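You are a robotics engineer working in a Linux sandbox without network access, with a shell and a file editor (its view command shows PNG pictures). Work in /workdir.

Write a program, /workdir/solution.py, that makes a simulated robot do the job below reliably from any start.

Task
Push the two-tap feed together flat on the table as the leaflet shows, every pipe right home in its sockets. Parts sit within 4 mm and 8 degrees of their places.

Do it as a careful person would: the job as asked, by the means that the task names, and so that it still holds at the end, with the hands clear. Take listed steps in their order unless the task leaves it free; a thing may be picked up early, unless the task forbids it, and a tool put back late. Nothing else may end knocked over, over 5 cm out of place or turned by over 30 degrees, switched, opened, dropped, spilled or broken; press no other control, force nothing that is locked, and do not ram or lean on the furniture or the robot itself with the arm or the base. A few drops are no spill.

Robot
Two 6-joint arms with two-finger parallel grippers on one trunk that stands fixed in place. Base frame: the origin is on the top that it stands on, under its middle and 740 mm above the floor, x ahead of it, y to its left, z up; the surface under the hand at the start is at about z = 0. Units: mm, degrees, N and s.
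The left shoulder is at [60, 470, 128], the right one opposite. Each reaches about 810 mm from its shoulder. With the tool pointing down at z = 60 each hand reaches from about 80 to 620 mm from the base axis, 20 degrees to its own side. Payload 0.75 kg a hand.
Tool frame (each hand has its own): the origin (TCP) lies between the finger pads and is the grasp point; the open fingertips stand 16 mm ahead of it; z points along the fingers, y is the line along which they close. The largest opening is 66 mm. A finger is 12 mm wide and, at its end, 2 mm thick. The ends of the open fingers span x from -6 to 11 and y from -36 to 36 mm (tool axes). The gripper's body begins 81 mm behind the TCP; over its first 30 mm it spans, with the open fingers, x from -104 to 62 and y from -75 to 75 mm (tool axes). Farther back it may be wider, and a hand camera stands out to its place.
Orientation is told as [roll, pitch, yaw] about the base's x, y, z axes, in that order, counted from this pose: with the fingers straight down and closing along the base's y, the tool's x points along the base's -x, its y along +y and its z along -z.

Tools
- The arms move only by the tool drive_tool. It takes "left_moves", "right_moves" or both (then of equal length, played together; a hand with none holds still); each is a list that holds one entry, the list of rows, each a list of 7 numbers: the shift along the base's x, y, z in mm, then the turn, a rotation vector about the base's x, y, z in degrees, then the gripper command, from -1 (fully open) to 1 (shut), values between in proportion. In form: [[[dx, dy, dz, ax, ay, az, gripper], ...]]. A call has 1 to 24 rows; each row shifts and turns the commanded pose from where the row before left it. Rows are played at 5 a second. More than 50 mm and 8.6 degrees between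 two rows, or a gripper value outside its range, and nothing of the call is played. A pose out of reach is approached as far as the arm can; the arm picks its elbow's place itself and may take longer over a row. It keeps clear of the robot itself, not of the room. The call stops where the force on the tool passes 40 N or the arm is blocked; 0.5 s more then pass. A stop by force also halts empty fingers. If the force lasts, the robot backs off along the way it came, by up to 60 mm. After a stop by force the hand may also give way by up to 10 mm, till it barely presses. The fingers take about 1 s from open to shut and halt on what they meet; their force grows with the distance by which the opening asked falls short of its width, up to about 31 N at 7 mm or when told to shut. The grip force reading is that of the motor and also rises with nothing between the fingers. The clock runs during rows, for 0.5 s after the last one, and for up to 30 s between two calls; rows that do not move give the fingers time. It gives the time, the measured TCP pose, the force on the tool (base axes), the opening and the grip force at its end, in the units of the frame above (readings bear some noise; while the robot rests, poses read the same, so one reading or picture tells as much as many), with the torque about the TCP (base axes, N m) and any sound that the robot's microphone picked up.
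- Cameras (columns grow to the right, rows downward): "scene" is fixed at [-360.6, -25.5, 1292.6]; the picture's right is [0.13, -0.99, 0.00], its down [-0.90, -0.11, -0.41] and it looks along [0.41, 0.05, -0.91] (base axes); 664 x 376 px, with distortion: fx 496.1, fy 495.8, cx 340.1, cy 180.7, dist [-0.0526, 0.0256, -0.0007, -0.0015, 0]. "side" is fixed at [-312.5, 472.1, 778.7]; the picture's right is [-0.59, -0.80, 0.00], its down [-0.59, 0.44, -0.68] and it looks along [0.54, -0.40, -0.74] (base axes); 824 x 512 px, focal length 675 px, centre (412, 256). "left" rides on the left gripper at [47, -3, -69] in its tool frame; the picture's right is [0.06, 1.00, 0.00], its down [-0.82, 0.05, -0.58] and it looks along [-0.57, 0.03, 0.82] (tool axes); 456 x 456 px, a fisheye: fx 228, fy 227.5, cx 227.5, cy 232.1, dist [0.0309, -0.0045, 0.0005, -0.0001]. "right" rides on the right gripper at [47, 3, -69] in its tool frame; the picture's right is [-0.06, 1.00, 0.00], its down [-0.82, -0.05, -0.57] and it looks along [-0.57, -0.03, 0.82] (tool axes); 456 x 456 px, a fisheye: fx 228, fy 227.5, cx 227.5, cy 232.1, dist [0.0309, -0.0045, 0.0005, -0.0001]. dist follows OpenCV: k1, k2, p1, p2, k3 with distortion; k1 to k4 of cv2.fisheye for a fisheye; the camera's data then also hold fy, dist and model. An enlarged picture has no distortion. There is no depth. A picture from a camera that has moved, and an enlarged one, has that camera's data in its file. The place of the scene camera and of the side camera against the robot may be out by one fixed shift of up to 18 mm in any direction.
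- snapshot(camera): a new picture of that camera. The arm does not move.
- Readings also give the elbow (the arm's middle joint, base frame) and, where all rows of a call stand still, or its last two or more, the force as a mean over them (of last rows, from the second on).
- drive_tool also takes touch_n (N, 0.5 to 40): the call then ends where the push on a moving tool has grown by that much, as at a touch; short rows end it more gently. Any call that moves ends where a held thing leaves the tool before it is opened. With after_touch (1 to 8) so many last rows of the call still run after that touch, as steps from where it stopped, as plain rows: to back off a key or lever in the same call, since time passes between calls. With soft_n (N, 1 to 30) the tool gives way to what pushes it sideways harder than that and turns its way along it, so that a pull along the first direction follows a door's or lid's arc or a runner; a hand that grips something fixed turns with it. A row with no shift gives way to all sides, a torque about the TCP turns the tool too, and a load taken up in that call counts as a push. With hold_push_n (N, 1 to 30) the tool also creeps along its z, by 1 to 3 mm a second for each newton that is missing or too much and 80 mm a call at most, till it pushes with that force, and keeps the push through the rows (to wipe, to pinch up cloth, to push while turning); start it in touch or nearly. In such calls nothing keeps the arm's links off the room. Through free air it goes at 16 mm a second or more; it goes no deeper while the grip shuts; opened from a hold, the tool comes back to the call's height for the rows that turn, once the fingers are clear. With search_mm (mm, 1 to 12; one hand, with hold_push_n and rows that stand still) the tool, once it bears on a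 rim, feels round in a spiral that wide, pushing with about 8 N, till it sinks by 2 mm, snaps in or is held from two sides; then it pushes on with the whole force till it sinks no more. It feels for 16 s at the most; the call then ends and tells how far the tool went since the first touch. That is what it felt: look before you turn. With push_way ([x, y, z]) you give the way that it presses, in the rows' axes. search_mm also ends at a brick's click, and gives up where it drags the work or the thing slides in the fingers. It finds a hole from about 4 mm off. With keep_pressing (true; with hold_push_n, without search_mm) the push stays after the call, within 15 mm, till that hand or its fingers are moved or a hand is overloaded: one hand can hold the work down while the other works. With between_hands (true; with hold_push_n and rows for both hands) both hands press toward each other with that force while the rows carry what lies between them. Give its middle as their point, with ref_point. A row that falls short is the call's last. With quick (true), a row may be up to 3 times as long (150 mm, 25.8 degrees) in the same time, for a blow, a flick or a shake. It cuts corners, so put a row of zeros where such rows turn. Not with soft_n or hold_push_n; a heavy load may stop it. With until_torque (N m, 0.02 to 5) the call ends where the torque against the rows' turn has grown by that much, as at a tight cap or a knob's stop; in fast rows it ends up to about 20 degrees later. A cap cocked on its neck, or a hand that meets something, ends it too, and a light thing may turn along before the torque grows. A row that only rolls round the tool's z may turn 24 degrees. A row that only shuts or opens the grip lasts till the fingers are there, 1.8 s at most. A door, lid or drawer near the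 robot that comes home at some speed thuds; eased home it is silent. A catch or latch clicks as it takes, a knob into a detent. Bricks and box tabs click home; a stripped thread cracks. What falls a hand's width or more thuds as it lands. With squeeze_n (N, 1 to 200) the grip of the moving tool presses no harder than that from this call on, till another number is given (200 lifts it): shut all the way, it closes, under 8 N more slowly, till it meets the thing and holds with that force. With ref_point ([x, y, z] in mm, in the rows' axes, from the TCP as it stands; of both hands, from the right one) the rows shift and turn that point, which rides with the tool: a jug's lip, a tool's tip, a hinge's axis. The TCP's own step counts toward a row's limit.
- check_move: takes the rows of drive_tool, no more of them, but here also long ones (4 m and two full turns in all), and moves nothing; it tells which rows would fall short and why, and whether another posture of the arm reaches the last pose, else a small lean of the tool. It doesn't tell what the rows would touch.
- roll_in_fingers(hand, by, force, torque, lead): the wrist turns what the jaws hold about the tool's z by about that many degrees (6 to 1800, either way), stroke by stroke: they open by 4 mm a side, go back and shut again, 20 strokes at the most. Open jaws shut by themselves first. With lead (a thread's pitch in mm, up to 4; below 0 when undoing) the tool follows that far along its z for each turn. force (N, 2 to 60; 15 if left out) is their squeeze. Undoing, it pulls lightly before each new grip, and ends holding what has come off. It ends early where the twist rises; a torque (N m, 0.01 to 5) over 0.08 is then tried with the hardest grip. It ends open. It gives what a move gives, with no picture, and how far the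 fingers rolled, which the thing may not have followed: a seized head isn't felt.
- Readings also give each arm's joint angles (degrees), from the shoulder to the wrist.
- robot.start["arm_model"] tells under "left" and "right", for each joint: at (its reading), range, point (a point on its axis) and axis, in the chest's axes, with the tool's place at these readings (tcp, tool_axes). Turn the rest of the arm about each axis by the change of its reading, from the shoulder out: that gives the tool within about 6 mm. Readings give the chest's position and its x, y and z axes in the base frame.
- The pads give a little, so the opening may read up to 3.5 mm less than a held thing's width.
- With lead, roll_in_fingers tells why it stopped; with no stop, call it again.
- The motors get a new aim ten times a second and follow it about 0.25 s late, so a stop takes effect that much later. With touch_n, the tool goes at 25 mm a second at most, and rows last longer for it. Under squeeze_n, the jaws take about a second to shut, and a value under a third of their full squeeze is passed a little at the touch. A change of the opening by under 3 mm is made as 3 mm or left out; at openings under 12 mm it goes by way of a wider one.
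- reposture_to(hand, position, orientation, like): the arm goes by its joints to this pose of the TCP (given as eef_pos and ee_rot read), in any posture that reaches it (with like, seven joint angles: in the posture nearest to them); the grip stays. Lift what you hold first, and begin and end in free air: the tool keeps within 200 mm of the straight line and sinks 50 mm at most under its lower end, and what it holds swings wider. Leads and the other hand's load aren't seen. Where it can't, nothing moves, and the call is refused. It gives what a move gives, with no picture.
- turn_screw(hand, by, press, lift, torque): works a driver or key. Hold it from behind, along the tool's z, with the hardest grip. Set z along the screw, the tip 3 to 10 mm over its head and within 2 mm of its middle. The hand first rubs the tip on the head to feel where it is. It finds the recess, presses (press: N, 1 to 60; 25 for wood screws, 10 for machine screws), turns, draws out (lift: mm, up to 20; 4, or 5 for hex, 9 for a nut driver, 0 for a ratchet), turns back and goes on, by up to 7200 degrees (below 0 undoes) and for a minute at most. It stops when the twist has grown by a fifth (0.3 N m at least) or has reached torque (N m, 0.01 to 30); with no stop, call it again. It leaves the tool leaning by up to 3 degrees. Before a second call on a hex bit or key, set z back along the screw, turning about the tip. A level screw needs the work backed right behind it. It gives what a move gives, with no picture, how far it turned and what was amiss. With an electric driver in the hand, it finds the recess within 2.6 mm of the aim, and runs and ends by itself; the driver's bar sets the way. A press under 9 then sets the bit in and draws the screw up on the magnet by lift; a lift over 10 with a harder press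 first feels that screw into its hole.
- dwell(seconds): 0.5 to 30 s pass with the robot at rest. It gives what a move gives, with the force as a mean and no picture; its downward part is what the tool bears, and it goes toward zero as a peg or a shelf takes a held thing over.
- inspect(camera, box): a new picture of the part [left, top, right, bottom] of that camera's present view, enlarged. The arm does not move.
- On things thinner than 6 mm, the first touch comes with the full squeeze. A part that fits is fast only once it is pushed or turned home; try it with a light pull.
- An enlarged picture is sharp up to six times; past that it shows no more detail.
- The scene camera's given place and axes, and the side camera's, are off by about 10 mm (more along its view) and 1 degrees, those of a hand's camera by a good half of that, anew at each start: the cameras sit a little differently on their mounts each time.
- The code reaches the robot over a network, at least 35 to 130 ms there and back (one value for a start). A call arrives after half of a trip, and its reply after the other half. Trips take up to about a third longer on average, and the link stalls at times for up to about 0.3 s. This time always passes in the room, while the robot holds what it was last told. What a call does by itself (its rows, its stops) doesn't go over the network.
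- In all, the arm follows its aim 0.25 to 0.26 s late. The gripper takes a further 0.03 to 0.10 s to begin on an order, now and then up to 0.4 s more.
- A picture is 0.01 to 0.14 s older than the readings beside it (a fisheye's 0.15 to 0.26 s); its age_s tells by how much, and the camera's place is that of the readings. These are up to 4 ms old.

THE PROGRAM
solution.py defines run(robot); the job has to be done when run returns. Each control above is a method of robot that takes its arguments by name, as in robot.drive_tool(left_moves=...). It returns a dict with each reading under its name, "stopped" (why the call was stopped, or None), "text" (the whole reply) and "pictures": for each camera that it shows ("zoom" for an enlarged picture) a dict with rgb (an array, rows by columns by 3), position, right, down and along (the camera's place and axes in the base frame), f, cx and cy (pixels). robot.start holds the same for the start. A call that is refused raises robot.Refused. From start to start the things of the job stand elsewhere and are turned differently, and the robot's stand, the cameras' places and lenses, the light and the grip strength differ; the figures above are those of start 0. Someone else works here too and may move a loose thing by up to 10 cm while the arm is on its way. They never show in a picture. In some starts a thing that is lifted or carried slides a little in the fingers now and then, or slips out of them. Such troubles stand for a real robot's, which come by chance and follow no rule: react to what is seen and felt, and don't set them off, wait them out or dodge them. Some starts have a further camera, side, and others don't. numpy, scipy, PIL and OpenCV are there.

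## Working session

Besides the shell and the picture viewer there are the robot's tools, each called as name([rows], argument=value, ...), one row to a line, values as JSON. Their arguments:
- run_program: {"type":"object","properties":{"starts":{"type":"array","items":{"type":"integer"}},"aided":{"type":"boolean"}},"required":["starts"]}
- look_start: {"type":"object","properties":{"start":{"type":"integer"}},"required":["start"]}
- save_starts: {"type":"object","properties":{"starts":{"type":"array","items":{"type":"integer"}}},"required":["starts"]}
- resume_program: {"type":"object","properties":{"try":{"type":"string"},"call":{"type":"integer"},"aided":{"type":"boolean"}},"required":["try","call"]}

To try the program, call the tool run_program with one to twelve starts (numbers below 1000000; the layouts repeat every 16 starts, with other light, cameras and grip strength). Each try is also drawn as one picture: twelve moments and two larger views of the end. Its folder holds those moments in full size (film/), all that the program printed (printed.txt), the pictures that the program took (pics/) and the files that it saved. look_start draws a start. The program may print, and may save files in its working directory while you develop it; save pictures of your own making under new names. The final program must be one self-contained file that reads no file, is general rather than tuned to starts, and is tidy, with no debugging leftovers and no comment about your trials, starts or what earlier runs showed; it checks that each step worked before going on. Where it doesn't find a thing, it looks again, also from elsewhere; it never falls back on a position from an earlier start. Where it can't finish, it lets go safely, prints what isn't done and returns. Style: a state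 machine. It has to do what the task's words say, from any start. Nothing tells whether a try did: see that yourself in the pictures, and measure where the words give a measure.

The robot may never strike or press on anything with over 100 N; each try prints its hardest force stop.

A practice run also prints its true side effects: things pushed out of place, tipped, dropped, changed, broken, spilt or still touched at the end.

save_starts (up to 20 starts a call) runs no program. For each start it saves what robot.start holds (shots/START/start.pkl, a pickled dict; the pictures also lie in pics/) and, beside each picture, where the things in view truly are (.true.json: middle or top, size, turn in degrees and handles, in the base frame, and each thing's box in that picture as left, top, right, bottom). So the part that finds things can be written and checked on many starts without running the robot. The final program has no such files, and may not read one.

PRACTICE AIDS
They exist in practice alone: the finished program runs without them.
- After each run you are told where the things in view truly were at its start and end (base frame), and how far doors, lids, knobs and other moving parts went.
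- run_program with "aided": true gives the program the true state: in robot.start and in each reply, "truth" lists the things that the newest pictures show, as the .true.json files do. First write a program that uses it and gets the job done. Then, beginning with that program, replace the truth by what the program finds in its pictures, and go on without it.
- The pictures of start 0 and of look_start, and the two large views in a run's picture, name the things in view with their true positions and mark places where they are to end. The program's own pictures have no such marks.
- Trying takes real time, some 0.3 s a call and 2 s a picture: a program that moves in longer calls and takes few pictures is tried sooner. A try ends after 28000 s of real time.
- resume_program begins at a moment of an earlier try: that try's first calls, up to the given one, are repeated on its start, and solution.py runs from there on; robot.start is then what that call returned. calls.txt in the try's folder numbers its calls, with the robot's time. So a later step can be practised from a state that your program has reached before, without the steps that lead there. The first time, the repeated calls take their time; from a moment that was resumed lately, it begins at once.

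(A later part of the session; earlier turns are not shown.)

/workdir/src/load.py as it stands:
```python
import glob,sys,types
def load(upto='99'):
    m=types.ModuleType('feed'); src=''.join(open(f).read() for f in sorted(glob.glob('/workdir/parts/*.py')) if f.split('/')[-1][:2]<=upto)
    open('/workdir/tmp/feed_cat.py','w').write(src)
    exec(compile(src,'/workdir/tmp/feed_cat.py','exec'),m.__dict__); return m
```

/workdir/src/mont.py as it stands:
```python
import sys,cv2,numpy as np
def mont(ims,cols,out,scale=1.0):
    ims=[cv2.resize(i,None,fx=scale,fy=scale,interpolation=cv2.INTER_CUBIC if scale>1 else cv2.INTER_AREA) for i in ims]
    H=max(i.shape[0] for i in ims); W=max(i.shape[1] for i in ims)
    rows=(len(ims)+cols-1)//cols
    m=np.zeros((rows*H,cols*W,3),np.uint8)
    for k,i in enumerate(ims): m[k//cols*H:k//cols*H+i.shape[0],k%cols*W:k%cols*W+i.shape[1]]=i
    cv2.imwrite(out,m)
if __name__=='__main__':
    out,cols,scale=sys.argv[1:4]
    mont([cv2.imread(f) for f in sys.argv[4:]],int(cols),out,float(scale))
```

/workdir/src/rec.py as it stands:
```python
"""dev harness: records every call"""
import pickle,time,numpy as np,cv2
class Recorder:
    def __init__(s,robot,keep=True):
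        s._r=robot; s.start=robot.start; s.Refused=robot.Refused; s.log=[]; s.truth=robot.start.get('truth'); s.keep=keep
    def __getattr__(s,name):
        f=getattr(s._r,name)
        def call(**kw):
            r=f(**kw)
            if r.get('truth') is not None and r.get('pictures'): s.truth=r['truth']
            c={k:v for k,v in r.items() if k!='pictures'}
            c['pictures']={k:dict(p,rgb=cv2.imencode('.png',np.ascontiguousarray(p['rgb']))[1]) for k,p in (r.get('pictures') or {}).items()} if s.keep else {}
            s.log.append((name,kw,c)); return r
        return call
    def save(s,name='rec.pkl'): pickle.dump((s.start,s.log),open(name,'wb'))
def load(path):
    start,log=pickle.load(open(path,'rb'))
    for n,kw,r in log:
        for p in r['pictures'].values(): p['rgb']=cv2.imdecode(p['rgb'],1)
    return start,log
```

```bash
cd /workdir; cat parts/70_*.py parts/80_*.py
```

```text
# ---------------------------------------------------------------- planning

HOVER, LEAD_IN, TRAVEL_ROOM = 65.0, 12.0, 15.0
FIXED_BALLS = np.vstack([MAST_BALLS, BASE_BALLS]) + [0, 0, 0, 6]
FINGERS = 2 * len(FINGER_BALLS)


class Setback(Exception):
    """Something did not go as planned; the job goes on from what is then seen."""


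def above(T, distance=HOVER):
    return T @ frame(-distance * EZ)


def resting(arm):
    return arm.joints_to(frame((230, 345 * arm.side, 175), tool_axes(-60 * arm.side, 10)))


class Grip:
    """An arm's hold across a part, `back` mm behind one of its ports; facing 0 looks out of that port."""

    def __init__(self, arm, shape, port, back, facing, lean=0, roll=0):
        self.arm, self.shape, self.port, self.opening = arm, shape, port, 2 * shape.radius + 20
        self.T = (shape.ports[port] @ frame(-back * EX, rot(roll * EX) @ tool_axes(facing, lean))
                  @ frame((-PAD_X, 0, shape.radius - 21)))


def carrying_grips(arms, shape):
    """All ways to carry a part, the most upright first."""
    places = ([(0, length(shape.ports[0][:3, 3]))] if shape.is_pipe or shape is SOCKET
              else [(port, 15) for port in range(len(shape.ports))])
    tilts = [(0, 0), (18, 0), (-15, 0), (0, 18), (0, -18), (18, 18), (18, -18), (30, 0), (0, 32), (0, -32)]
    return [Grip(arm, shape, port, back, facing, lean, roll)
            for lean, roll in tilts for port, back in places for facing in (0, 180) for arm in arms]


class Step:
    """One part of the leaflet: where it goes, against the tee's frame, and what is held while it goes on."""

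    def __init__(self, name, shape, side=0, port=0, parent=None, parent_port=0, steady=None):
        self.name, self.shape, self.side, self.port = name, shape, side, port
        self.parent, self.parent_port, self.steady = parent, parent_port, steady
        self.place = np.eye(4) if parent is None else (
            parent.place @ parent.shape.ports[parent_port] @ flat(-DEPTH, 0, 0, 180) @ inverse(shape.ports[port]))
        self.part = self.joint = None

    def backed_off(self, distance):
        return shifted(self.place, -distance * (self.place @ self.shape.ports[self.port])[:3, 0])

    def holds(self, arms):
        """Pairs of a grip that pushes the part on and a grip that steadies the feed, the best first."""
        back = 2 * length(self.shape.ports[0][:3, 3]) - 20 if self.shape.is_pipe else 11 if self.shape is ELBOW else 24
        for lean, other_lean, other_back in [(25, 25, 15), (25, 32, 9), (17, 32, 9), (10, 36, 7)]:
            for arm, other in (arms, arms[::-1]):
                if self.side * arm.side >= 0:
                    port = self.steady.port if self.steady.parent else int(other.side > 0)
                    yield (Grip(arm, self.shape, self.port, back, 0, lean),
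                           Grip(other, self.steady.shape, port, other_back, 180, other_lean))


def leaflet_steps():
    sides = {"left": 1, "right": -1}
    tee = Step("tee", TEE)
    runs = [Step(f"{name} long pipe", LONG_PIPE, side, 0, tee, int(side > 0), tee) for name, side in sides.items()]
    elbows = [Step(f"{name} elbow", ELBOW, run.side, int(run.side > 0), run, 1, tee) for name, run in zip(sides, runs)]
    drops = [Step(f"{name} short pipe", SHORT_PIPE, elbow.side, 0, elbow, 1 - elbow.port, elbow)
             for name, elbow in zip(sides, elbows)]
    sockets = [Step(f"{name} socket", SOCKET, drop.side, 0, drop, 1, drop.parent) for name, drop in zip(sides, drops)]
    return [tee, *runs, *elbows, *drops, *sockets, Step("branch pipe", SHORT_PIPE, 0, 0, tee, 2, tee)]


class Planner:
    """Finds grips, places and routes that keep clear of the robot, the leaflet and the parts."""

    def __init__(self, world):
        self.map, self.arms, self.random = world, world.arms, np.random.default_rng(0)
        self.table = None

    def other(self, arm):
        return self.arms[arm is self.arms[0]]

    def obstacles(self, arm, but=(), at_rest=False):
        other = self.other(arm)
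        return np.vstack([FIXED_BALLS, other.balls(resting(other) if at_rest else None) + [0, 0, 0, 3]]
                         + [part.balls for part in self.map.known if part not in but and part.arm is not arm])

    def room(self, arm, joints, opening, obstacles, load=np.zeros((0, 4)), floor=-np.inf):
        """The distance to spare round an arm and its load."""
        stretch = 2 * (np.minimum(joints - JOINT_RANGE[:, 0], JOINT_RANGE[:, 1] - joints).min() + 1)
        if stretch < -8:
            return stretch
        balls = np.vstack([arm.balls(joints, opening), placed(arm.tool_at(joints), load)])
        heights = balls[:, 2] - balls[:, 3]
        return min(stretch, gaps(balls, obstacles).min(), heights.min() - floor,
                   heights[FINGERS:FINGERS + len(PALM_BALLS)].min() - 34,
                   self.map.leaflet.gap(balls) - 12 if self.map.leaflet else np.inf)

    def can_take(self, grip, T, obstacles, spare=2.0):
        return all(self.room(grip.arm, grip.arm.joints_to(above(T @ grip.T, height)), grip.opening, obstacles) > spare
                   for height in (0, HOVER, 15, 35))

    def route(self, arm, goal):
        """Joint angles that lead through free air to the joint angles `goal`."""
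        obstacles, start = self.obstacles(arm), arm.joints
        load = placed(arm.held.local, arm.held.shape.balls) if arm.held else np.zeros((0, 4))
        opening = max(arm.opening, (1 - arm.grip) * FULL_OPENING / 2)
        ends = [(q, self.room(arm, q, opening, obstacles, load, 32)) for q in (start, goal)]

        def travel(a, b):
            return length((a - b) * [8, 8, 6, 3, 3, 2])

        def free(q):
            needed = min([TRAVEL_ROOM] + [room - 2 + 0.08 * travel(q, end) for end, room in ends])
            return self.room(arm, q, opening, obstacles, load, 32) > needed

        for attempt in range(600 if ends[1][1] > -8 else 0):
            spread, path = 15 + 0.25 * attempt, [goal]
            if attempt:
                offset = spread * (self.random.normal(size=3) * [1, 1, 0.4] + 0.8 * EZ)
                shares = np.sort(self.random.uniform(-0.3, 1.3, 2)).clip(0, 1)
                path = [arm.joints_to(shifted(arm.tool_at(start + share * (goal - start)), offset))
                        for share in shares] + path
            if all(map(free, path)) and all(free(q) for a, b in zip([start] + path, path)
                                            for q in np.linspace(a, b, int(travel(a, b) / 20) + 2)[1:-1]):
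                return path
        raise Setback(f"no free way for the {arm.name} arm")

    def hands_for(self, step, origin):
        """The room to spare and the two grips with which a step is best done."""
        options = []
        for grip, steady in step.holds(self.arms):
            holding = origin @ step.steady.place @ steady.T
            poses = [origin @ step.backed_off(distance) @ grip.T for distance in (-4, DEPTH + LEAD_IN)]
            rooms = []
            for T in (holding, above(holding)):
                joints = steady.arm.joints_to(T)
                others = np.vstack([FIXED_BALLS, steady.arm.balls(joints, steady.opening)])
                rooms += [self.room(steady.arm, joints, steady.opening, FIXED_BALLS)]
                rooms += [self.room(grip.arm, grip.arm.joints_to(pose), grip.opening, others)
                          for pose in poses + [above(pose) for pose in poses]]
            options.append((min(rooms), grip, steady))
            if min(rooms) > 4:
                break
        return max(options, key=lambda option: option[0])

    def choose_origin(self, steps):
        """The place for the tee, on the table between the arms, that leaves the hands most room."""
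        corners = [part.balls[:, :2] for part in self.map.known] + [BASE_BALLS[:, :2], MAST_BALLS[:1, :2]]
        self.table = cv2.convexHull(np.vstack(corners).astype(np.float32))

        def merit(origin):
            rooms = [min(self.hands_for(step, origin)[0], 8) for step in steps[1:]]
            return (sum(rooms) + 5 * min(rooms) - 0.05 * abs(origin[0, 3] - 150)
                    + min(0, self.on_table(origin[:2, 3])))

        return max((flat(x, 0, FITTING_RADIUS, -90) for x in range(110, 241, 10)), key=merit)

    def on_table(self, point):
        """How far a point lies within the area that is sure to be table."""
        return cv2.pointPolygonTest(self.table, (float(point[0]), float(point[1])), True)

    def zone(self, step, origin):
        """Balls that cover what a step's part and the fingers pass through."""
        if step.parent is None:
            return placed(origin, step.shape.balls)
        _, grip, steady = self.hands_for(step, origin)
        places = [origin @ step.backed_off(distance) for distance in (0, DEPTH + LEAD_IN)]
        hands = [(grip, T) for T in places] + [(steady, origin @ step.steady.place)]
        return np.vstack([placed(T, step.shape.balls) for T in places]
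                         + [arm_balls(T @ hold.T, T[:3, 3], hold.opening)[:FINGERS] for hold, T in hands])

    def fitting_grips(self, step, origin):
        """The grips with which a part can be brought to its place."""
        if step.parent is None:
            return [grip for grip in carrying_grips(self.arms, TEE)[:36]
                    if self.can_take(grip, origin, FIXED_BALLS)]
        grip = self.hands_for(step, origin)[1]
        turned = copy.copy(grip)
        turned.T, turned.port = flat(0, 0, 0, 180) @ grip.T, 1
        return [grip, turned] if step.shape.is_pipe else [grip]

    def first_fit(self, grips, part, T):
        """The first of the grips that can take the part if it lies at T."""
        obstacles = {arm: self.obstacles(arm, [part], at_rest=True) for arm in self.arms}
        return next((grip for grip in grips if self.can_take(grip, T, obstacles[grip.arm])), None)

    def usable_grips(self, part):
        """A few grips of each arm that can take a part where it lies, those of the nearer arm first."""
        grips = []
        for arm in sorted(self.arms, key=lambda arm: -arm.side * part.T[1, 3]):
            obstacles = self.obstacles(arm, [part], at_rest=True)
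            usable = (grip for grip in carrying_grips([arm], part.shape) if self.can_take(grip, part.T, obstacles))
            grips += itertools.islice(usable, 4)
        return grips

    def transfer(self, part, grips, zone, near, next_grips=None):
        """One of the grips and a free place outside `zone`, from where one of `next_grips` can take the part."""
        obstacles = {arm: self.obstacles(arm, [part], at_rest=True) for arm in self.arms}
        taken = np.vstack([zone + [0, 0, 0, 20], FIXED_BALLS + [0, 0, 0, 25]]
                          + [other.balls + [0, 0, 0, 24] for other in self.map.known if other is not part])
        spots = [spot for spot in itertools.product(range(-100, 400, 20), range(-380, 381, 20))
                 if self.on_table(spot) > 12 and gaps(np.array([[*spot, 16, 13]]), taken).min() > 0]
        for spot in sorted(spots, key=lambda spot: length(near[:2] - spot)):
            for turn in sorted(range(-180, 180, 30), key=abs):
                T = flat(*spot, part.shape.radius, heading(part.T[:3, 0]) + turn)
                balls = placed(T, part.shape.balls)
                if (gaps(balls, taken).min() < 0 or self.map.leaflet.gap(balls) < 45
                        or min(map(self.on_table, balls)) < -5):
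                    continue
                if next_grips is None or any(self.can_take(grip, T, obstacles[grip.arm], 8) for grip in next_grips):
                    for grip in grips:
                        if self.can_take(grip, T, obstacles[grip.arm], 5):
                            return grip, T
        return None


# ---------------------------------------------------------------- moving, looking, taking and letting go

class Rig:
    """Moves the arms and looks through their cameras, keeping the map up to date."""

    def __init__(self, robot):
        self.robot = robot
        self.arms = [Arm(name, index, robot.start) for index, name in enumerate(("left", "right"))]
        self.map = Map(self.arms)
        self.planner = Planner(self.map)

    def play(self, rows):
        """Plays each given arm's rows, all together."""
        count = max(map(len, rows.values()))
        rows = {arm: own + [arm.still()] * (count - len(own)) for arm, own in rows.items()}
        for first in range(0, count, 24):
            reply = self.robot.drive_tool(**{arm.name + "_moves": [own[first:first + 24]] for arm, own in rows.items()})
            for arm in self.arms:
                arm.read(reply)
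            if reply["stopped"]:
                for arm in rows:
                    arm.command = arm.joints
                raise Setback(f"a move was stopped: {reply['stopped']}")

    def follow(self, arm, path, pace):
        self.play({arm: arm.rows(path, pace)})
        arm.note_sag()

    def travel(self, arm, joints):
        if np.abs(joints - arm.joints).max() > 1:
            self.follow(arm, self.planner.route(arm, joints), 35)

    def rest(self, arm):
        if np.abs(resting(arm) - arm.joints).max() > 4:
            self.travel(arm, resting(arm))

    def reach(self, arm, T, tolerance=1.5, tries=3, pace=18):
        """Goes straight to T, in several tries if need be; returns by how much it is still missed."""
        for _ in range(tries):
            self.follow(arm, [arm.joints_to(T)], pace)
            miss = difference(T, arm.tool)
            miss = max(length(miss[:3]), length(miss[3:]))
            if miss < tolerance or miss > 15:
                break
        return miss

    def relax(self, *arms):
        """Takes the strain out of arms that have been pushing."""
        for arm in arms:
            arm.slack = np.zeros(6)
        self.play({arm: arm.rows([arm.joints], 10) for arm in arms})

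    def shoot(self, arm):
        shot = self.robot.snapshot(camera=arm.name)["pictures"][arm.name]
        arm.read_picture(shot)
        return shot

    def look(self, *arms, search=SEARCH):
        pictures = [Picture(self.shoot(arm), arm) for arm in arms]
        self.map.observe(pictures, search=search)
        return pictures

    def take(self, grip, part):
        """Finds a part from above, where it is now, and shuts the fingers on it."""
        arm = grip.arm
        arm.open_to(grip.opening)
        for _ in range(3):
            self.travel(arm, arm.joints_to(above(part.T @ grip.T)))
            self.look(arm)
            if part.local is None:
                raise Setback(f"the {part.shape.name} is not where it was")
            miss = difference(above(part.T @ grip.T), arm.tool)
            if part.seen > 25 and part.agreement > 0.5 and max(length(miss[:2]), abs(miss[5])) < 7:
                break
        else:
            raise Setback(f"the {part.shape.name} is not clearly seen")
        if part.loose and not self.planner.can_take(grip, part.T, self.planner.obstacles(arm, [part]), -2):
            raise Setback(f"the {part.shape.name} cannot be taken where it lies now")
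        self.reach(arm, above(part.T @ grip.T, 28), tries=1)
        if self.reach(arm, part.T @ grip.T) > 4:
            raise Setback(f"the fingers did not get down to the {part.shape.name}")
        arm.open_to(0)
        self.play({arm: [arm.still()]})
        if abs(arm.opening + 1.2 - 2 * part.shape.radius) > 2.8:
            raise Setback(f"the fingers missed the {part.shape.name}")
        self.map.attach(part, arm)

    def rise(self, arm):
        self.reach(arm, above(arm.tool), tries=1)

    def let_go(self, arm):
        arm.open_to(2 * arm.held.shape.radius + 20)
        self.play({arm: [arm.still()]})
        self.map.detach(arm)
        self.rise(arm)

    def put(self, arm, T):
        """Lays what an arm holds on the table at T."""
        part = arm.held
        self.travel(arm, arm.joints_to(above(T @ inverse(part.local))))
        self.look(arm)
        if gaps(placed(T, part.shape.balls), self.planner.obstacles(arm)).min() < 5:
            raise Setback(f"the place for the {part.shape.name} is not free")
        self.reach(arm, above(T @ inverse(part.local), 15), tries=1)
        self.reach(arm, shifted(T, -1.0 * EZ) @ inverse(part.local), 2.0, 2)
        self.let_go(arm)
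        self.look(arm)
```

```bash
cd /workdir; cat parts/90_*.py; cat src/harness.py src/ed.py; cat tmp/plan.py
```

```text
# ---------------------------------------------------------------- the job, as a state machine

VIEWS = [(230, 200, 215, 180, 20), (200, 260, 190, 100, 25), (230, 200, 190, 0, 25), (230, 130, 180, -50, 25),
         (200, 130, 170, -130, 25), (170, 230, 170, -150, 25)]


class Job:
    """Each state is a method that returns the next state."""

    def __init__(self, robot):
        self.rig = Rig(robot)
        self.map, self.planner, self.arms = self.rig.map, self.rig.planner, self.rig.arms
        self.steps = leaflet_steps()
        self.origin = self.step = self.grip = self.steady = self.goal = self.part = self.joint = None
        self.setbacks = self.tries = 0

    def run(self, state):
        while state:
            try:
                state = state()
            except Setback as setback:
                print("Setback:", setback)
                self.setbacks += 1
                state = None

    def view(self, arm, x, y, z, facing, lean):
        self.rig.travel(arm, arm.joints_to(frame((x, y * arm.side, z), tool_axes(facing * arm.side, lean))))

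    def calibrate(self):
        """Finds where each camera sits on its hand."""
        shots = {arm: [] for arm in self.arms}
        for view in VIEWS:
            for arm in sorted(self.arms, key=lambda arm: -arm.side * arm.tool[1, 3]):
                self.view(arm, *view)
                shots[arm].append(self.rig.shoot(arm))
        for arm in self.arms:
            mount = find_mount(arm, shots[arm])
            if mount is None:
                raise Setback(f"the {arm.name} fingertips were not found in the pictures")
            arm.mount = mount
        return self.survey

    def survey(self):
        """Finds the leaflet and the parts, and chooses where the feed is to lie."""
        pictures = []
        for view in VIEWS[::-1]:
            for arm in self.arms:
                self.view(arm, *view)
                pictures += self.rig.look(arm)
        self.map.leaflet = Leaflet.find(pictures)
        if self.map.leaflet is None or len(self.map.known) < len(self.map.parts):
            raise Setback("not everything was found")
        self.origin = self.planner.choose_origin(self.steps)
        return self.decide

    def decide(self):
        """Chooses what to do next from what the map shows."""
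        planner, waiting = self.planner, [step for step in self.steps if step.part is None]
        if len(self.map.known) < len(self.map.parts):
            return self.search
        if not waiting:
            return self.finish
        self.step = step = waiting[0]
        grips = planner.fitting_grips(step, self.origin)
        choice = sorted((part for part in self.map.known if part.loose and part.shape is step.shape),
                        key=lambda part: (not planner.first_fit(grips, part, part.T), -step.side * part.T[1, 3]))[0]
        zone, own_zone = np.vstack([planner.zone(later, self.origin) for later in waiting]), planner.zone(step, self.origin)
        blocking = [part for part in self.map.known
                    if part.loose and part is not choice and gaps(part.balls, own_zone).min() < 12]
        for self.part in blocking:
            usable = planner.usable_grips(self.part)
            side = np.sign(self.part.T[1, 3])
            uses = [later for later in waiting if later.shape is self.part.shape and later.side * side >= 0]
            for next_grips in [planner.fitting_grips(later, self.origin) for later in uses[:1]] + [None]:
                plan = planner.transfer(self.part, usable, zone, self.part.T[:3, 3], next_grips)
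                if plan:
                    self.grip, self.goal = plan
                    return self.carry
        if blocking:
            raise Setback("no room to clear the place for the feed")
        self.part, self.grip = choice, planner.first_fit(grips, choice, choice.T)
        if self.grip:
            self.goal = self.origin
            return self.fetch if step.parent else self.place_tee
        near = (self.origin @ step.backed_off(60) if step.parent else self.origin)[:3, 3]
        plan = planner.transfer(choice, planner.usable_grips(choice), np.zeros((0, 4)), near, grips)
        if not plan:
            raise Setback(f"no way to bring the {step.name}")
        self.grip, self.goal = plan
        return self.carry

    def search(self):
        raise Setback("a part is lost")

    def carry(self):
        """Moves a loose part to another place."""
        arm = self.grip.arm
        self.rig.rest(self.planner.other(arm))
        self.rig.take(self.grip, self.part)
        self.rig.rise(arm)
        self.rig.put(arm, self.goal)
        return self.decide

    def place_tee(self):
        self.carry()
        miss = difference(self.part.T, self.origin)
        if length(miss[:2]) < 6 and abs(miss[5]) < 4:
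            self.step.part, self.part.fitted = self.part, True
        return self.decide

    def fetch(self):
        """Picks up the next part with the grip that will push it on."""
        arm, step, part = self.grip.arm, self.step, self.part
        self.rig.rest(self.planner.other(arm))
        self.rig.take(self.grip, part)
        if self.grip.port != step.port:
            part.local = part.local @ flat(0, 0, 0, 180)
        self.rig.rise(arm)
        self.joint, self.tries = Joint(part, step.port, step.parent.part, step.parent_port), 0
        self.rig.travel(arm, arm.joints_to(above(self.aim(-LEAD_IN))))
        self.rig.look(arm)
        return self.hold

    def aim(self, depth):
        """The pushing hand's pose with the part in line with the joint and `depth` mm into it."""
        port = self.joint.frames()[1]
        axis = -port[:3, 0]
        across = unit(np.cross(EZ, axis))
        own = frame(port[:3, 3] + depth * axis, np.column_stack([axis, across, np.cross(axis, across)]))
        return own @ inverse(self.part.local @ self.part.shape.ports[self.joint.port])

    def hold(self):
        """Steadies the feed with the other hand, and raises a drooping pipe that is to take a fitting."""
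        self.steady = self.planner.hands_for(self.step, self.origin)[2]
        arm = self.steady.arm
        self.rig.take(self.steady, self.step.steady.part)
        for _ in range(3):
            self.rig.look(arm, self.grip.arm)
            missing = self.part.shape.radius + 2 - self.joint.frames()[1][2, 3]
            if missing < 1:
                break
            self.rig.reach(arm, shifted(arm.tool, min(missing + 0.5, 5) * EZ), 1.0)
        return self.line_up

    def line_up(self):
        """Brings the part in line with the joint, just short of it."""
        arm = self.grip.arm
        self.rig.reach(arm, self.aim(-LEAD_IN), 2.0, 2)
        self.rig.look(arm, self.steady.arm)
        for _ in range(4):
            self.rig.reach(arm, self.aim(-3), 0.7, 4, 5)
            self.rig.look(arm, self.steady.arm)
            depth, offset, turn = self.joint.state()
            if length(offset) < 0.8 and length(turn) < 1.5:
                break
        return self.enter

    def enter(self):
        arm = self.grip.arm
        for depth in (-1, 1, 3, 6):
            self.rig.reach(arm, self.aim(depth), tries=1, pace=2)
        self.rig.look(arm, self.steady.arm)
        if self.joint.state()[0] > 3:
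            return self.push
        self.tries += 1
        if self.tries > 4:
            raise Setback("did not enter")
        return self.line_up

    def push(self):
        arm = self.grip.arm
        self.rig.reach(arm, self.aim(DEPTH - 8), tries=1, pace=4)
        self.rig.play({arm: arm.rows([arm.joints_to(self.aim(DEPTH + 6))], 3)})
        self.rig.relax(arm, self.steady.arm)
        self.rig.look(arm, self.steady.arm)
        self.step.part, self.step.joint, self.part.fitted = self.part, self.joint, True
        self.map.joints.append(self.joint)
        return self.release

    def release(self):
        arm, other = self.grip.arm, self.steady.arm
        self.rig.let_go(arm)
        height = other.held.T[2, 3] - FITTING_RADIUS
        if height > 1:
            self.rig.reach(other, shifted(other.tool, -height * EZ), tries=1)
        self.rig.let_go(other)
        self.rig.look(arm, other)
        self.origin = flat(*self.steps[0].part.T[:2, 3], FITTING_RADIUS, heading(self.steps[0].part.T[:3, 0]))
        return self.decide

    def finish(self):
        for arm in self.arms:
            self.rig.rest(arm)


def run(robot):
    job = Job(robot)
    job.run(job.calibrate)
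"""development wrapper round the program: logs, checkpoints, overlays, resume"""
import sys,os,glob,pickle,copyreg,time,importlib,traceback,gzip
import numpy as np,cv2
sys.path[:0]=['/workdir/src','/workdir/tmp']
import rec,dv
def program(text=None):
    import types
    m=types.ModuleType('feed'); sys.modules['feed']=m
    src=text or ''.join(open(f).read() for f in sorted(glob.glob('/workdir/parts/*.py')))
    open('/workdir/tmp/feed_cat.py','w').write(src)
    exec(compile(src,'/workdir/tmp/feed_cat.py','exec'),m.__dict__)
    copyreg.pickle(m.Shape,lambda s:(shape_named,(s.name,)))
    return m
def shape_named(n): return [s for s in sys.modules['feed'].KIT if s.name==n][0]
def dump(job):
    r=job.rig.robot; job.rig.robot=None
    try: return pickle.dumps(job)
    finally: job.rig.robot=r
def joint_text(j):
    d,o,t=j.state(); return 'depth %.1f off %s turn %s'%(d,o,t)
def feed_text(F,job):
    tee=job.steps[0].part
    if tee is None or tee.local is None: return ''
    o=F.flat(*tee.T[:2,3],16,F.heading(tee.T[:3,0]))
    return ' '.join('%s %.1f/%.1f'%(''.join(w[0] for w in s.name.split())+s.name[-1],s.joint.state()[0],F.length((s.part.T-o@s.place)[:2,3])) for s in job.steps[1:] if s.part is not None and s.part.local is not None and s.joint)
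def instrument(F,R,verbose=1,stop=None,save=True):
    """prints states and looks; keeps checkpoints"""
    R.points=[]; R.looks=0; R.job=None; t0=time.time()
    def wrap(name):
        f=getattr(F.Job,name)
        def g(self):
            R.job=self; R.points.append((len(R.log),name,dump(self)))
            print('[%d] %s %s %s %s  (%.0fs)'%(len(R.log),name.upper(),self.step.name if self.step else '',self.part.shape.name if self.part else '',self.grip.arm.name if self.grip else '',time.time()-t0),feed_text(F,self) if name in('decide','finish','inspect') else '')
            if stop and stop(self,name): return None
            return f(self)
        g.__name__=name; setattr(F.Job,name,g)
    for n in STATES:
        if hasattr(F.Job,n): wrap(n)
    look=F.Rig.look
    def look2(self,*arms,**kw):
        pics=look(self,*arms,**kw); job=R.job; M=self.map
        if save:
            os.makedirs('ov',exist_ok=True)
            for k,p in enumerate(pics): cv2.imwrite('ov/%04d_%s.jpg'%(len(R.log)-len(pics)+k,p.arm.name),dv.overlay(M,p,2,gamma=.8))
        if verbose>0:
            s='   look %d %s'%(len(R.log),'+'.join(a.name[0] for a in arms))
            if job.part is not None and job.part.local is not None:
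                s+=' seen %d/%.2f'%(job.part.seen,job.part.agreement)
                if job.joint and job.joint.part is job.part and job.part.arm: s+=' '+joint_text(job.joint)+' z %.1f'%job.joint.frames()[1][2,3]+' par %d/%.2f'%(job.joint.parent.seen,job.joint.parent.agreement)
                elif R.truth: s+=' err %s'%dv.part_error(job.part,R.truth)
            print(s,'known',len(M.known))
        return pics
    F.Rig.look=look2
    if verbose>1:
        follow=F.Rig.follow
        def follow2(self,arm,path,pace):
            follow(self,arm,path,pace); r=R.log[-1][2]
            print('     move %d %s n=%d miss %s F %s'%(len(R.log),arm.name[0],len(path),F.difference(arm.tool,arm.tool_at(path[-1])),np.array(r[arm.name+'_contact_force'])))
        F.Rig.follow=follow2
STATES='calibrate survey decide search carry place_tee fetch hold line_up enter push release finish recover inspect squeeze reseat straighten give_up verify lay_down'.split()
def run(robot,verbose=1,stop=None,resume=None,patch=None,text=None):
    F=program(text); R=rec.Recorder(robot)
    if patch: patch(F,R)
    instrument(F,R,verbose,stop)
    try:
        if resume:
            path,call=resume; _,name,blob=[p for p in pickle.load(gzip.open(path+'/points.pkl')) if p[0]==call][-1]
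            job=pickle.loads(blob); job.rig.robot=R; R.log+=[('pad',{},{'pictures':{}})]*call; job.run(getattr(job,name))
        else: F.run(R)
    except Exception: print(traceback.format_exc())
    finally:
        R.save(); pickle.dump(R.points,gzip.open('points.pkl','wb',1))
        job=R.job; M=job.map
        print('END calls',len(R.log),'setbacks',job.setbacks,'known',len(M.known),'leaflet',M.leaflet and M.leaflet.T[:2,3],'X0',job.origin is not None and job.origin[0,3],feed_text(F,job))
def sub(p,*pairs):
    p='/workdir/parts/'+[f for f in __import__('os').listdir('/workdir/parts') if f.startswith(str(p))][0]
    s=open(p).read()
    for a,b in pairs:
        assert s.count(a)==1,(p,s.count(a),a); s=s.replace(a,b)
    open(p,'w').write(s)
def between(p,a,b,new):
    p='/workdir/parts/'+[f for f in __import__('os').listdir('/workdir/parts') if f.startswith(str(p))][0]
    s=open(p).read(); i=s.index(a); j=s.index(b,i+1) if b else len(s)
    open(p,'w').write(s[:i]+new+s[j:])
import sys,time,pickle,json,glob; sys.path.insert(0,'src')
import load; from dv import *
F=load.load('70')
def setup(n):
    st=pickle.load(open(f'shots/{n}/start.pkl','rb')); T=json.load(open(f'shots/{n}/pics/000_scene.true.json'))['things']
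    for f in glob.glob(f'shots/{n}/pics/*.true.json'):
        for t in json.load(open(f))['things']:
            if not any(t['centre']==u['centre'] for u in T): T.append(t)
    arms=[F.Arm(h,i,st) for i,h in enumerate(('left','right'))]; M=F.Map(arms)
    for t in T:
        if 'leaflet' in t['name']:
            M.leaflet=F.Leaflet(F.flat(*t['centre'][:2],0,t['yaw']+90)@F.frame((-96.5,0,0)))
        elif t['name'] in NAMES:
            p=[p for p in M.parts if p.shape.name==NAMES[t['name']] and p.local is None][0]
            M.lay(p,F.flat(*true_origin(t),t['yaw']+(0 if t['name'] in('feed tee','feed elbow') else 90)))
    if M.leaflet is None: M.leaflet=F.Leaflet(F.flat(*{4:(-187,-51),5:(-173,-37)}.get(n,(-200,0)),0,180)@F.frame((-96.5,0,0)))
    return M,T
if __name__=='__main__':
  for n in map(int,sys.argv[1:]):
    M,T=setup(n); P=F.Planner(M); steps=F.leaflet_steps(); t0=time.time()
    o=P.choose_origin(steps); H=[P.hands_for(s,o) for s in steps[1:]]
    print(n,len(M.known),'leaf',M.leaflet.T[:2,3],'X0',o[0,3],'hull %.0f'%P.on_table(o[:2,3]),np.array([h[0] for h in H]),[int(round(np.degrees(np.arccos(-h[1].T[2,2])))) for h in H],'%.1fs'%(time.time()-t0),[(t['name'],t['centre'][:2]) for t in T if t['name'] not in NAMES and 'leaflet' not in t['name']][:0])
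```

View /workdir/start0/pics/000_scene.png

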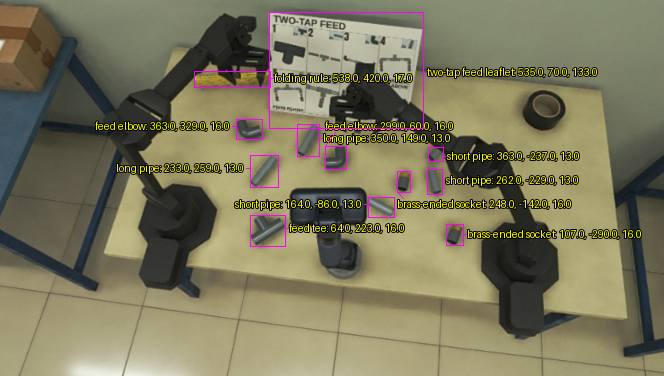

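View /workdir/tmp/leaf.png

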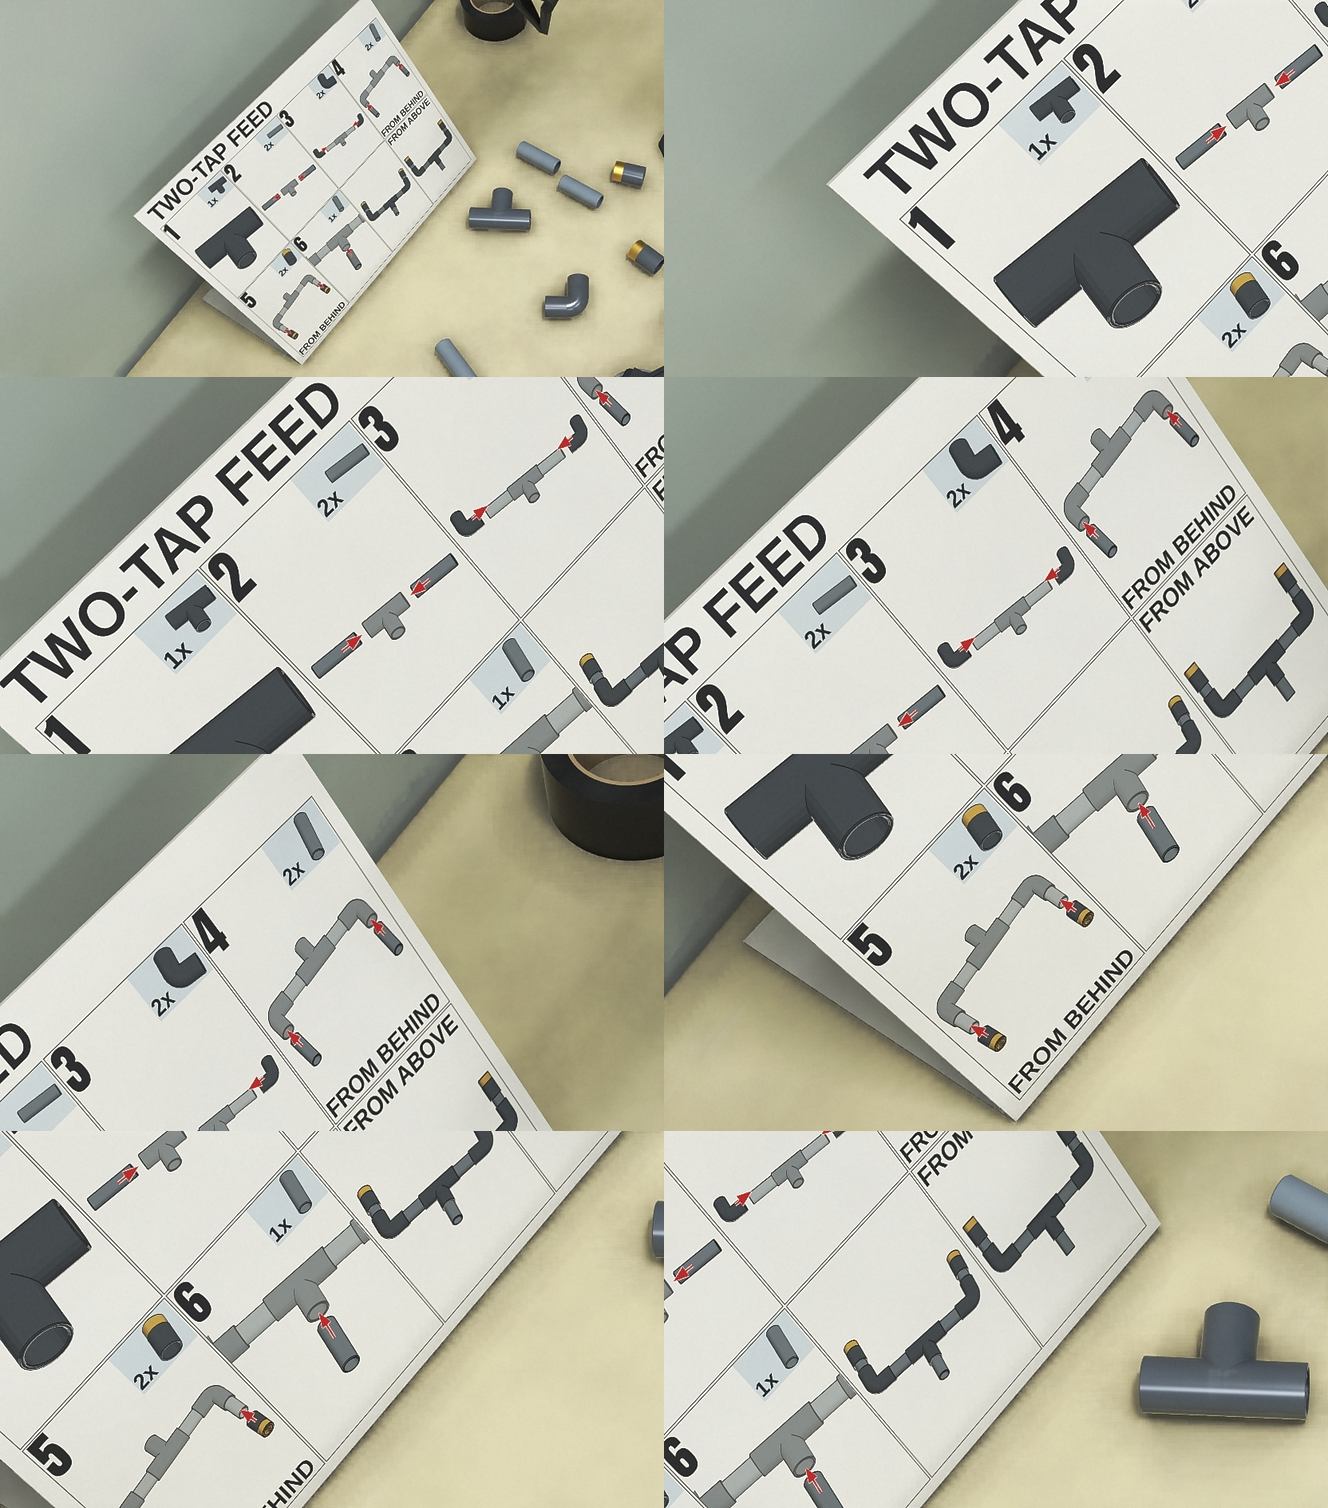

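```bash
cd /workdir; ls runs/016_start0 runs/016_start0/film | head -40; cat src/rec.py src/dv.py src/load.py; grep -n "^\[" runs/016_start0/printed.txt | cut -c1-170
```

```text
runs/016_start0:
calls.txt
film
film.png
ov
pics
points.pkl
printed.txt
rec.pkl
solution.py

runs/016_start0/film:
00_0s.png
01_29s.png
02_55s.png
03_85s.png
04_116s.png
05_144s.png
06_189s.png
07_238s.png
08_296s.png
09_371s.png
10_463s.png
11_567s.png
"""dev harness: records every call"""
import pickle,time,numpy as np,cv2
class Recorder:
    def __init__(s,robot,keep=True):
        s._r=robot; s.start=robot.start; s.Refused=robot.Refused; s.log=[]; s.truth=robot.start.get('truth'); s.keep=keep
    def __getattr__(s,name):
        f=getattr(s._r,name)
        def call(**kw):
            r=f(**kw)
            if r.get('truth') is not None and r.get('pictures'): s.truth=r['truth']
            c={k:v for k,v in r.items() if k!='pictures'}
            c['pictures']={k:dict(p,rgb=cv2.imencode('.png',np.ascontiguousarray(p['rgb']))[1]) for k,p in (r.get('pictures') or {}).items()} if s.keep else {}
            s.log.append((name,kw,c)); return r
        return call
    def save(s,name='rec.pkl'): pickle.dump((s.start,s.log),open(name,'wb'))
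def load(path):
    start,log=pickle.load(open(path,'rb'))
    for n,kw,r in log:
        for p in r['pictures'].values(): p['rgb']=cv2.imdecode(p['rgb'],1)
    return start,log
import numpy as np,cv2
from mont import mont
np.set_printoptions(precision=1,suppress=True,linewidth=200)
NAMES={'long pipe':'long pipe','short pipe':'short pipe','feed elbow':'elbow','feed tee':'tee','brass-ended socket':'socket'}
def true_origin(t):
    c=np.array(t['centre'],float); a=np.radians(t['yaw']); u=np.array([np.cos(a),np.sin(a),0]); v=np.array([-u[1],u[0],0])
    return c-15.5*v if t['name']=='feed tee' else c-15.5*(u+v) if t['name']=='feed elbow' else c
def part_error(part,truth):
    c=[true_origin(t) for t in truth if NAMES.get(t['name'])==part.shape.name]
    return min((part.T[:3,3]-x for x in c),key=np.linalg.norm) if c else np.full(3,np.nan)
def overlay(M,pic,scale=2,labels=False,gamma=1):
    im=((pic.rgb[...,::-1]/255)**gamma*255).astype(np.uint8)
    if labels and pic.labels is not None:
        col=np.array([[0,0,0],[255,0,0],[0,255,255],[255,255,255],[80,0,80]],np.uint8)[pic.labels]; im=np.where((pic.labels>0)[...,None],im//2+col//2,im)
    im=cv2.resize(im,None,fx=scale,fy=scale,interpolation=cv2.INTER_CUBIC)
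    poses={p:p.T for p in M.known}
    for p in M.in_view(pic,poses):
        e=M.edges(pic,p,poses)
        for u,f in zip(e['pixel'],e['free']): cv2.circle(im,tuple(int(round(x)) for x in ((u+.5)*scale-.5)*16),16,(0,0,255) if f else (0,255,0),-1,cv2.LINE_AA,4)
    return im
import glob,sys,types
def load(upto='99'):
    m=types.ModuleType('feed'); src=''.join(open(f).read() for f in sorted(glob.glob('/workdir/parts/*.py')) if f.split('/')[-1][:2]<=upto)
    open('/workdir/tmp/feed_cat.py','w').write(src)
    exec(compile(src,'/workdir/tmp/feed_cat.py','exec'),m.__dict__); return m
1:[0] CALIBRATE     (0s) 
14:[26] SURVEY     (25s) 
37:[50] DECIDE     (54s) 
38:[50] CARRY tee short pipe right  (54s) 
51:[64] DECIDE tee short pipe right  (67s) 
52:[64] PLACE_TEE tee tee left  (67s) 
53:[64] CARRY tee tee left  (67s) 
68:[81] DECIDE tee tee left  (82s) 
69:[81] FETCH left long pipe long pipe left  (82s) 
77:[90] HOLD left long pipe long pipe left  (91s) 
87:[101] LINE_UP left long pipe long pipe left  (100s) 
110:[128] ENTER left long pipe long pipe left  (121s) 
116:[134] PUSH left long pipe long pipe left  (126s) 
119:[139] RELEASE left long pipe long pipe left  (132s) 
123:[145] DECIDE left long pipe long pipe left  (137s) llpe 27.7/0.4
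124:[145] CARRY right long pipe long pipe left  (137s) 
139:[161] DECIDE right long pipe long pipe left  (151s) llpe 28.1/0.1
140:[161] FETCH right long pipe long pipe right  (151s) 
150:[172] HOLD right long pipe long pipe right  (161s) 
160:[183] LINE_UP right long pipe long pipe right  (171s) 
183:[210] ENTER right long pipe long pipe right  (194s) 
189:[216] PUSH right long pipe long pipe right  (200s) 
192:[221] RELEASE right long pipe long pipe right  (207s) 
197:[228] DECIDE right long pipe long pipe right  (213s) llpe 24.5/3.6 rlpe 27.6/0.5
198:[228] FETCH left elbow elbow left  (213s) 
207:[239] HOLD left elbow elbow left  (229s) 
220:[254] LINE_UP left elbow elbow left  (242s) 
229:[264] ENTER left elbow elbow left  (253s) 
235:[270] PUSH left elbow elbow left  (260s) 
238:[275] RELEASE left elbow elbow left  (269s) 
243:[282] DECIDE left elbow elbow left  (276s) llpe 27.3/0.9 rlpe 27.3/0.8 lew 27.9/1.3
244:[282] FETCH right elbow elbow right  (276s) 
253:[293] HOLD right elbow elbow right  (292s) 
266:[308] LINE_UP right elbow elbow right  (308s) 
280:[324] ENTER right elbow elbow right  (331s) 
286:[330] PUSH right elbow elbow right  (341s) 
289:[335] RELEASE right elbow elbow right  (351s) 
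294:[342] DECIDE right elbow elbow right  (360s) llpe 28.9/1.1 rlpe 27.2/0.9 lew 27.8/1.9 rew 28.6/0.6
295:[342] FETCH left short pipe short pipe left  (360s) 
305:[354] HOLD left short pipe short pipe left  (376s) 
313:[363] LINE_UP left short pipe short pipe left  (385s) 
328:[381] ENTER left short pipe short pipe left  (410s) 
334:[387] PUSH left short pipe short pipe left  (422s) 
337:[392] RELEASE left short pipe short pipe left  (432s) 
341:[398] DECIDE left short pipe short pipe left  (439s) llpe 27.5/0.6 rlpe 27.7/0.3 lew 27.3/1.4 rew 27.9/0.5 lspe 28.2/1.2
342:[398] FETCH right short pipe short pipe right  (440s) 
353:[411] HOLD right short pipe short pipe right  (457s) 
359:[418] LINE_UP right short pipe short pipe right  (466s) 
376:[438] ENTER right short pipe short pipe right  (494s) 
382:[444] PUSH right short pipe short pipe right  (505s) 
385:[449] RELEASE right short pipe short pipe right  (517s) 
390:[456] DECIDE right short pipe short pipe right  (529s) llpe 27.0/1.1 rlpe 26.7/1.3 lew 27.1/2.2 rew 25.5/3.9 lspe 28.7/3.3 rspe 28.3/3.3
391:[456] CARRY left socket socket left  (529s) 
```

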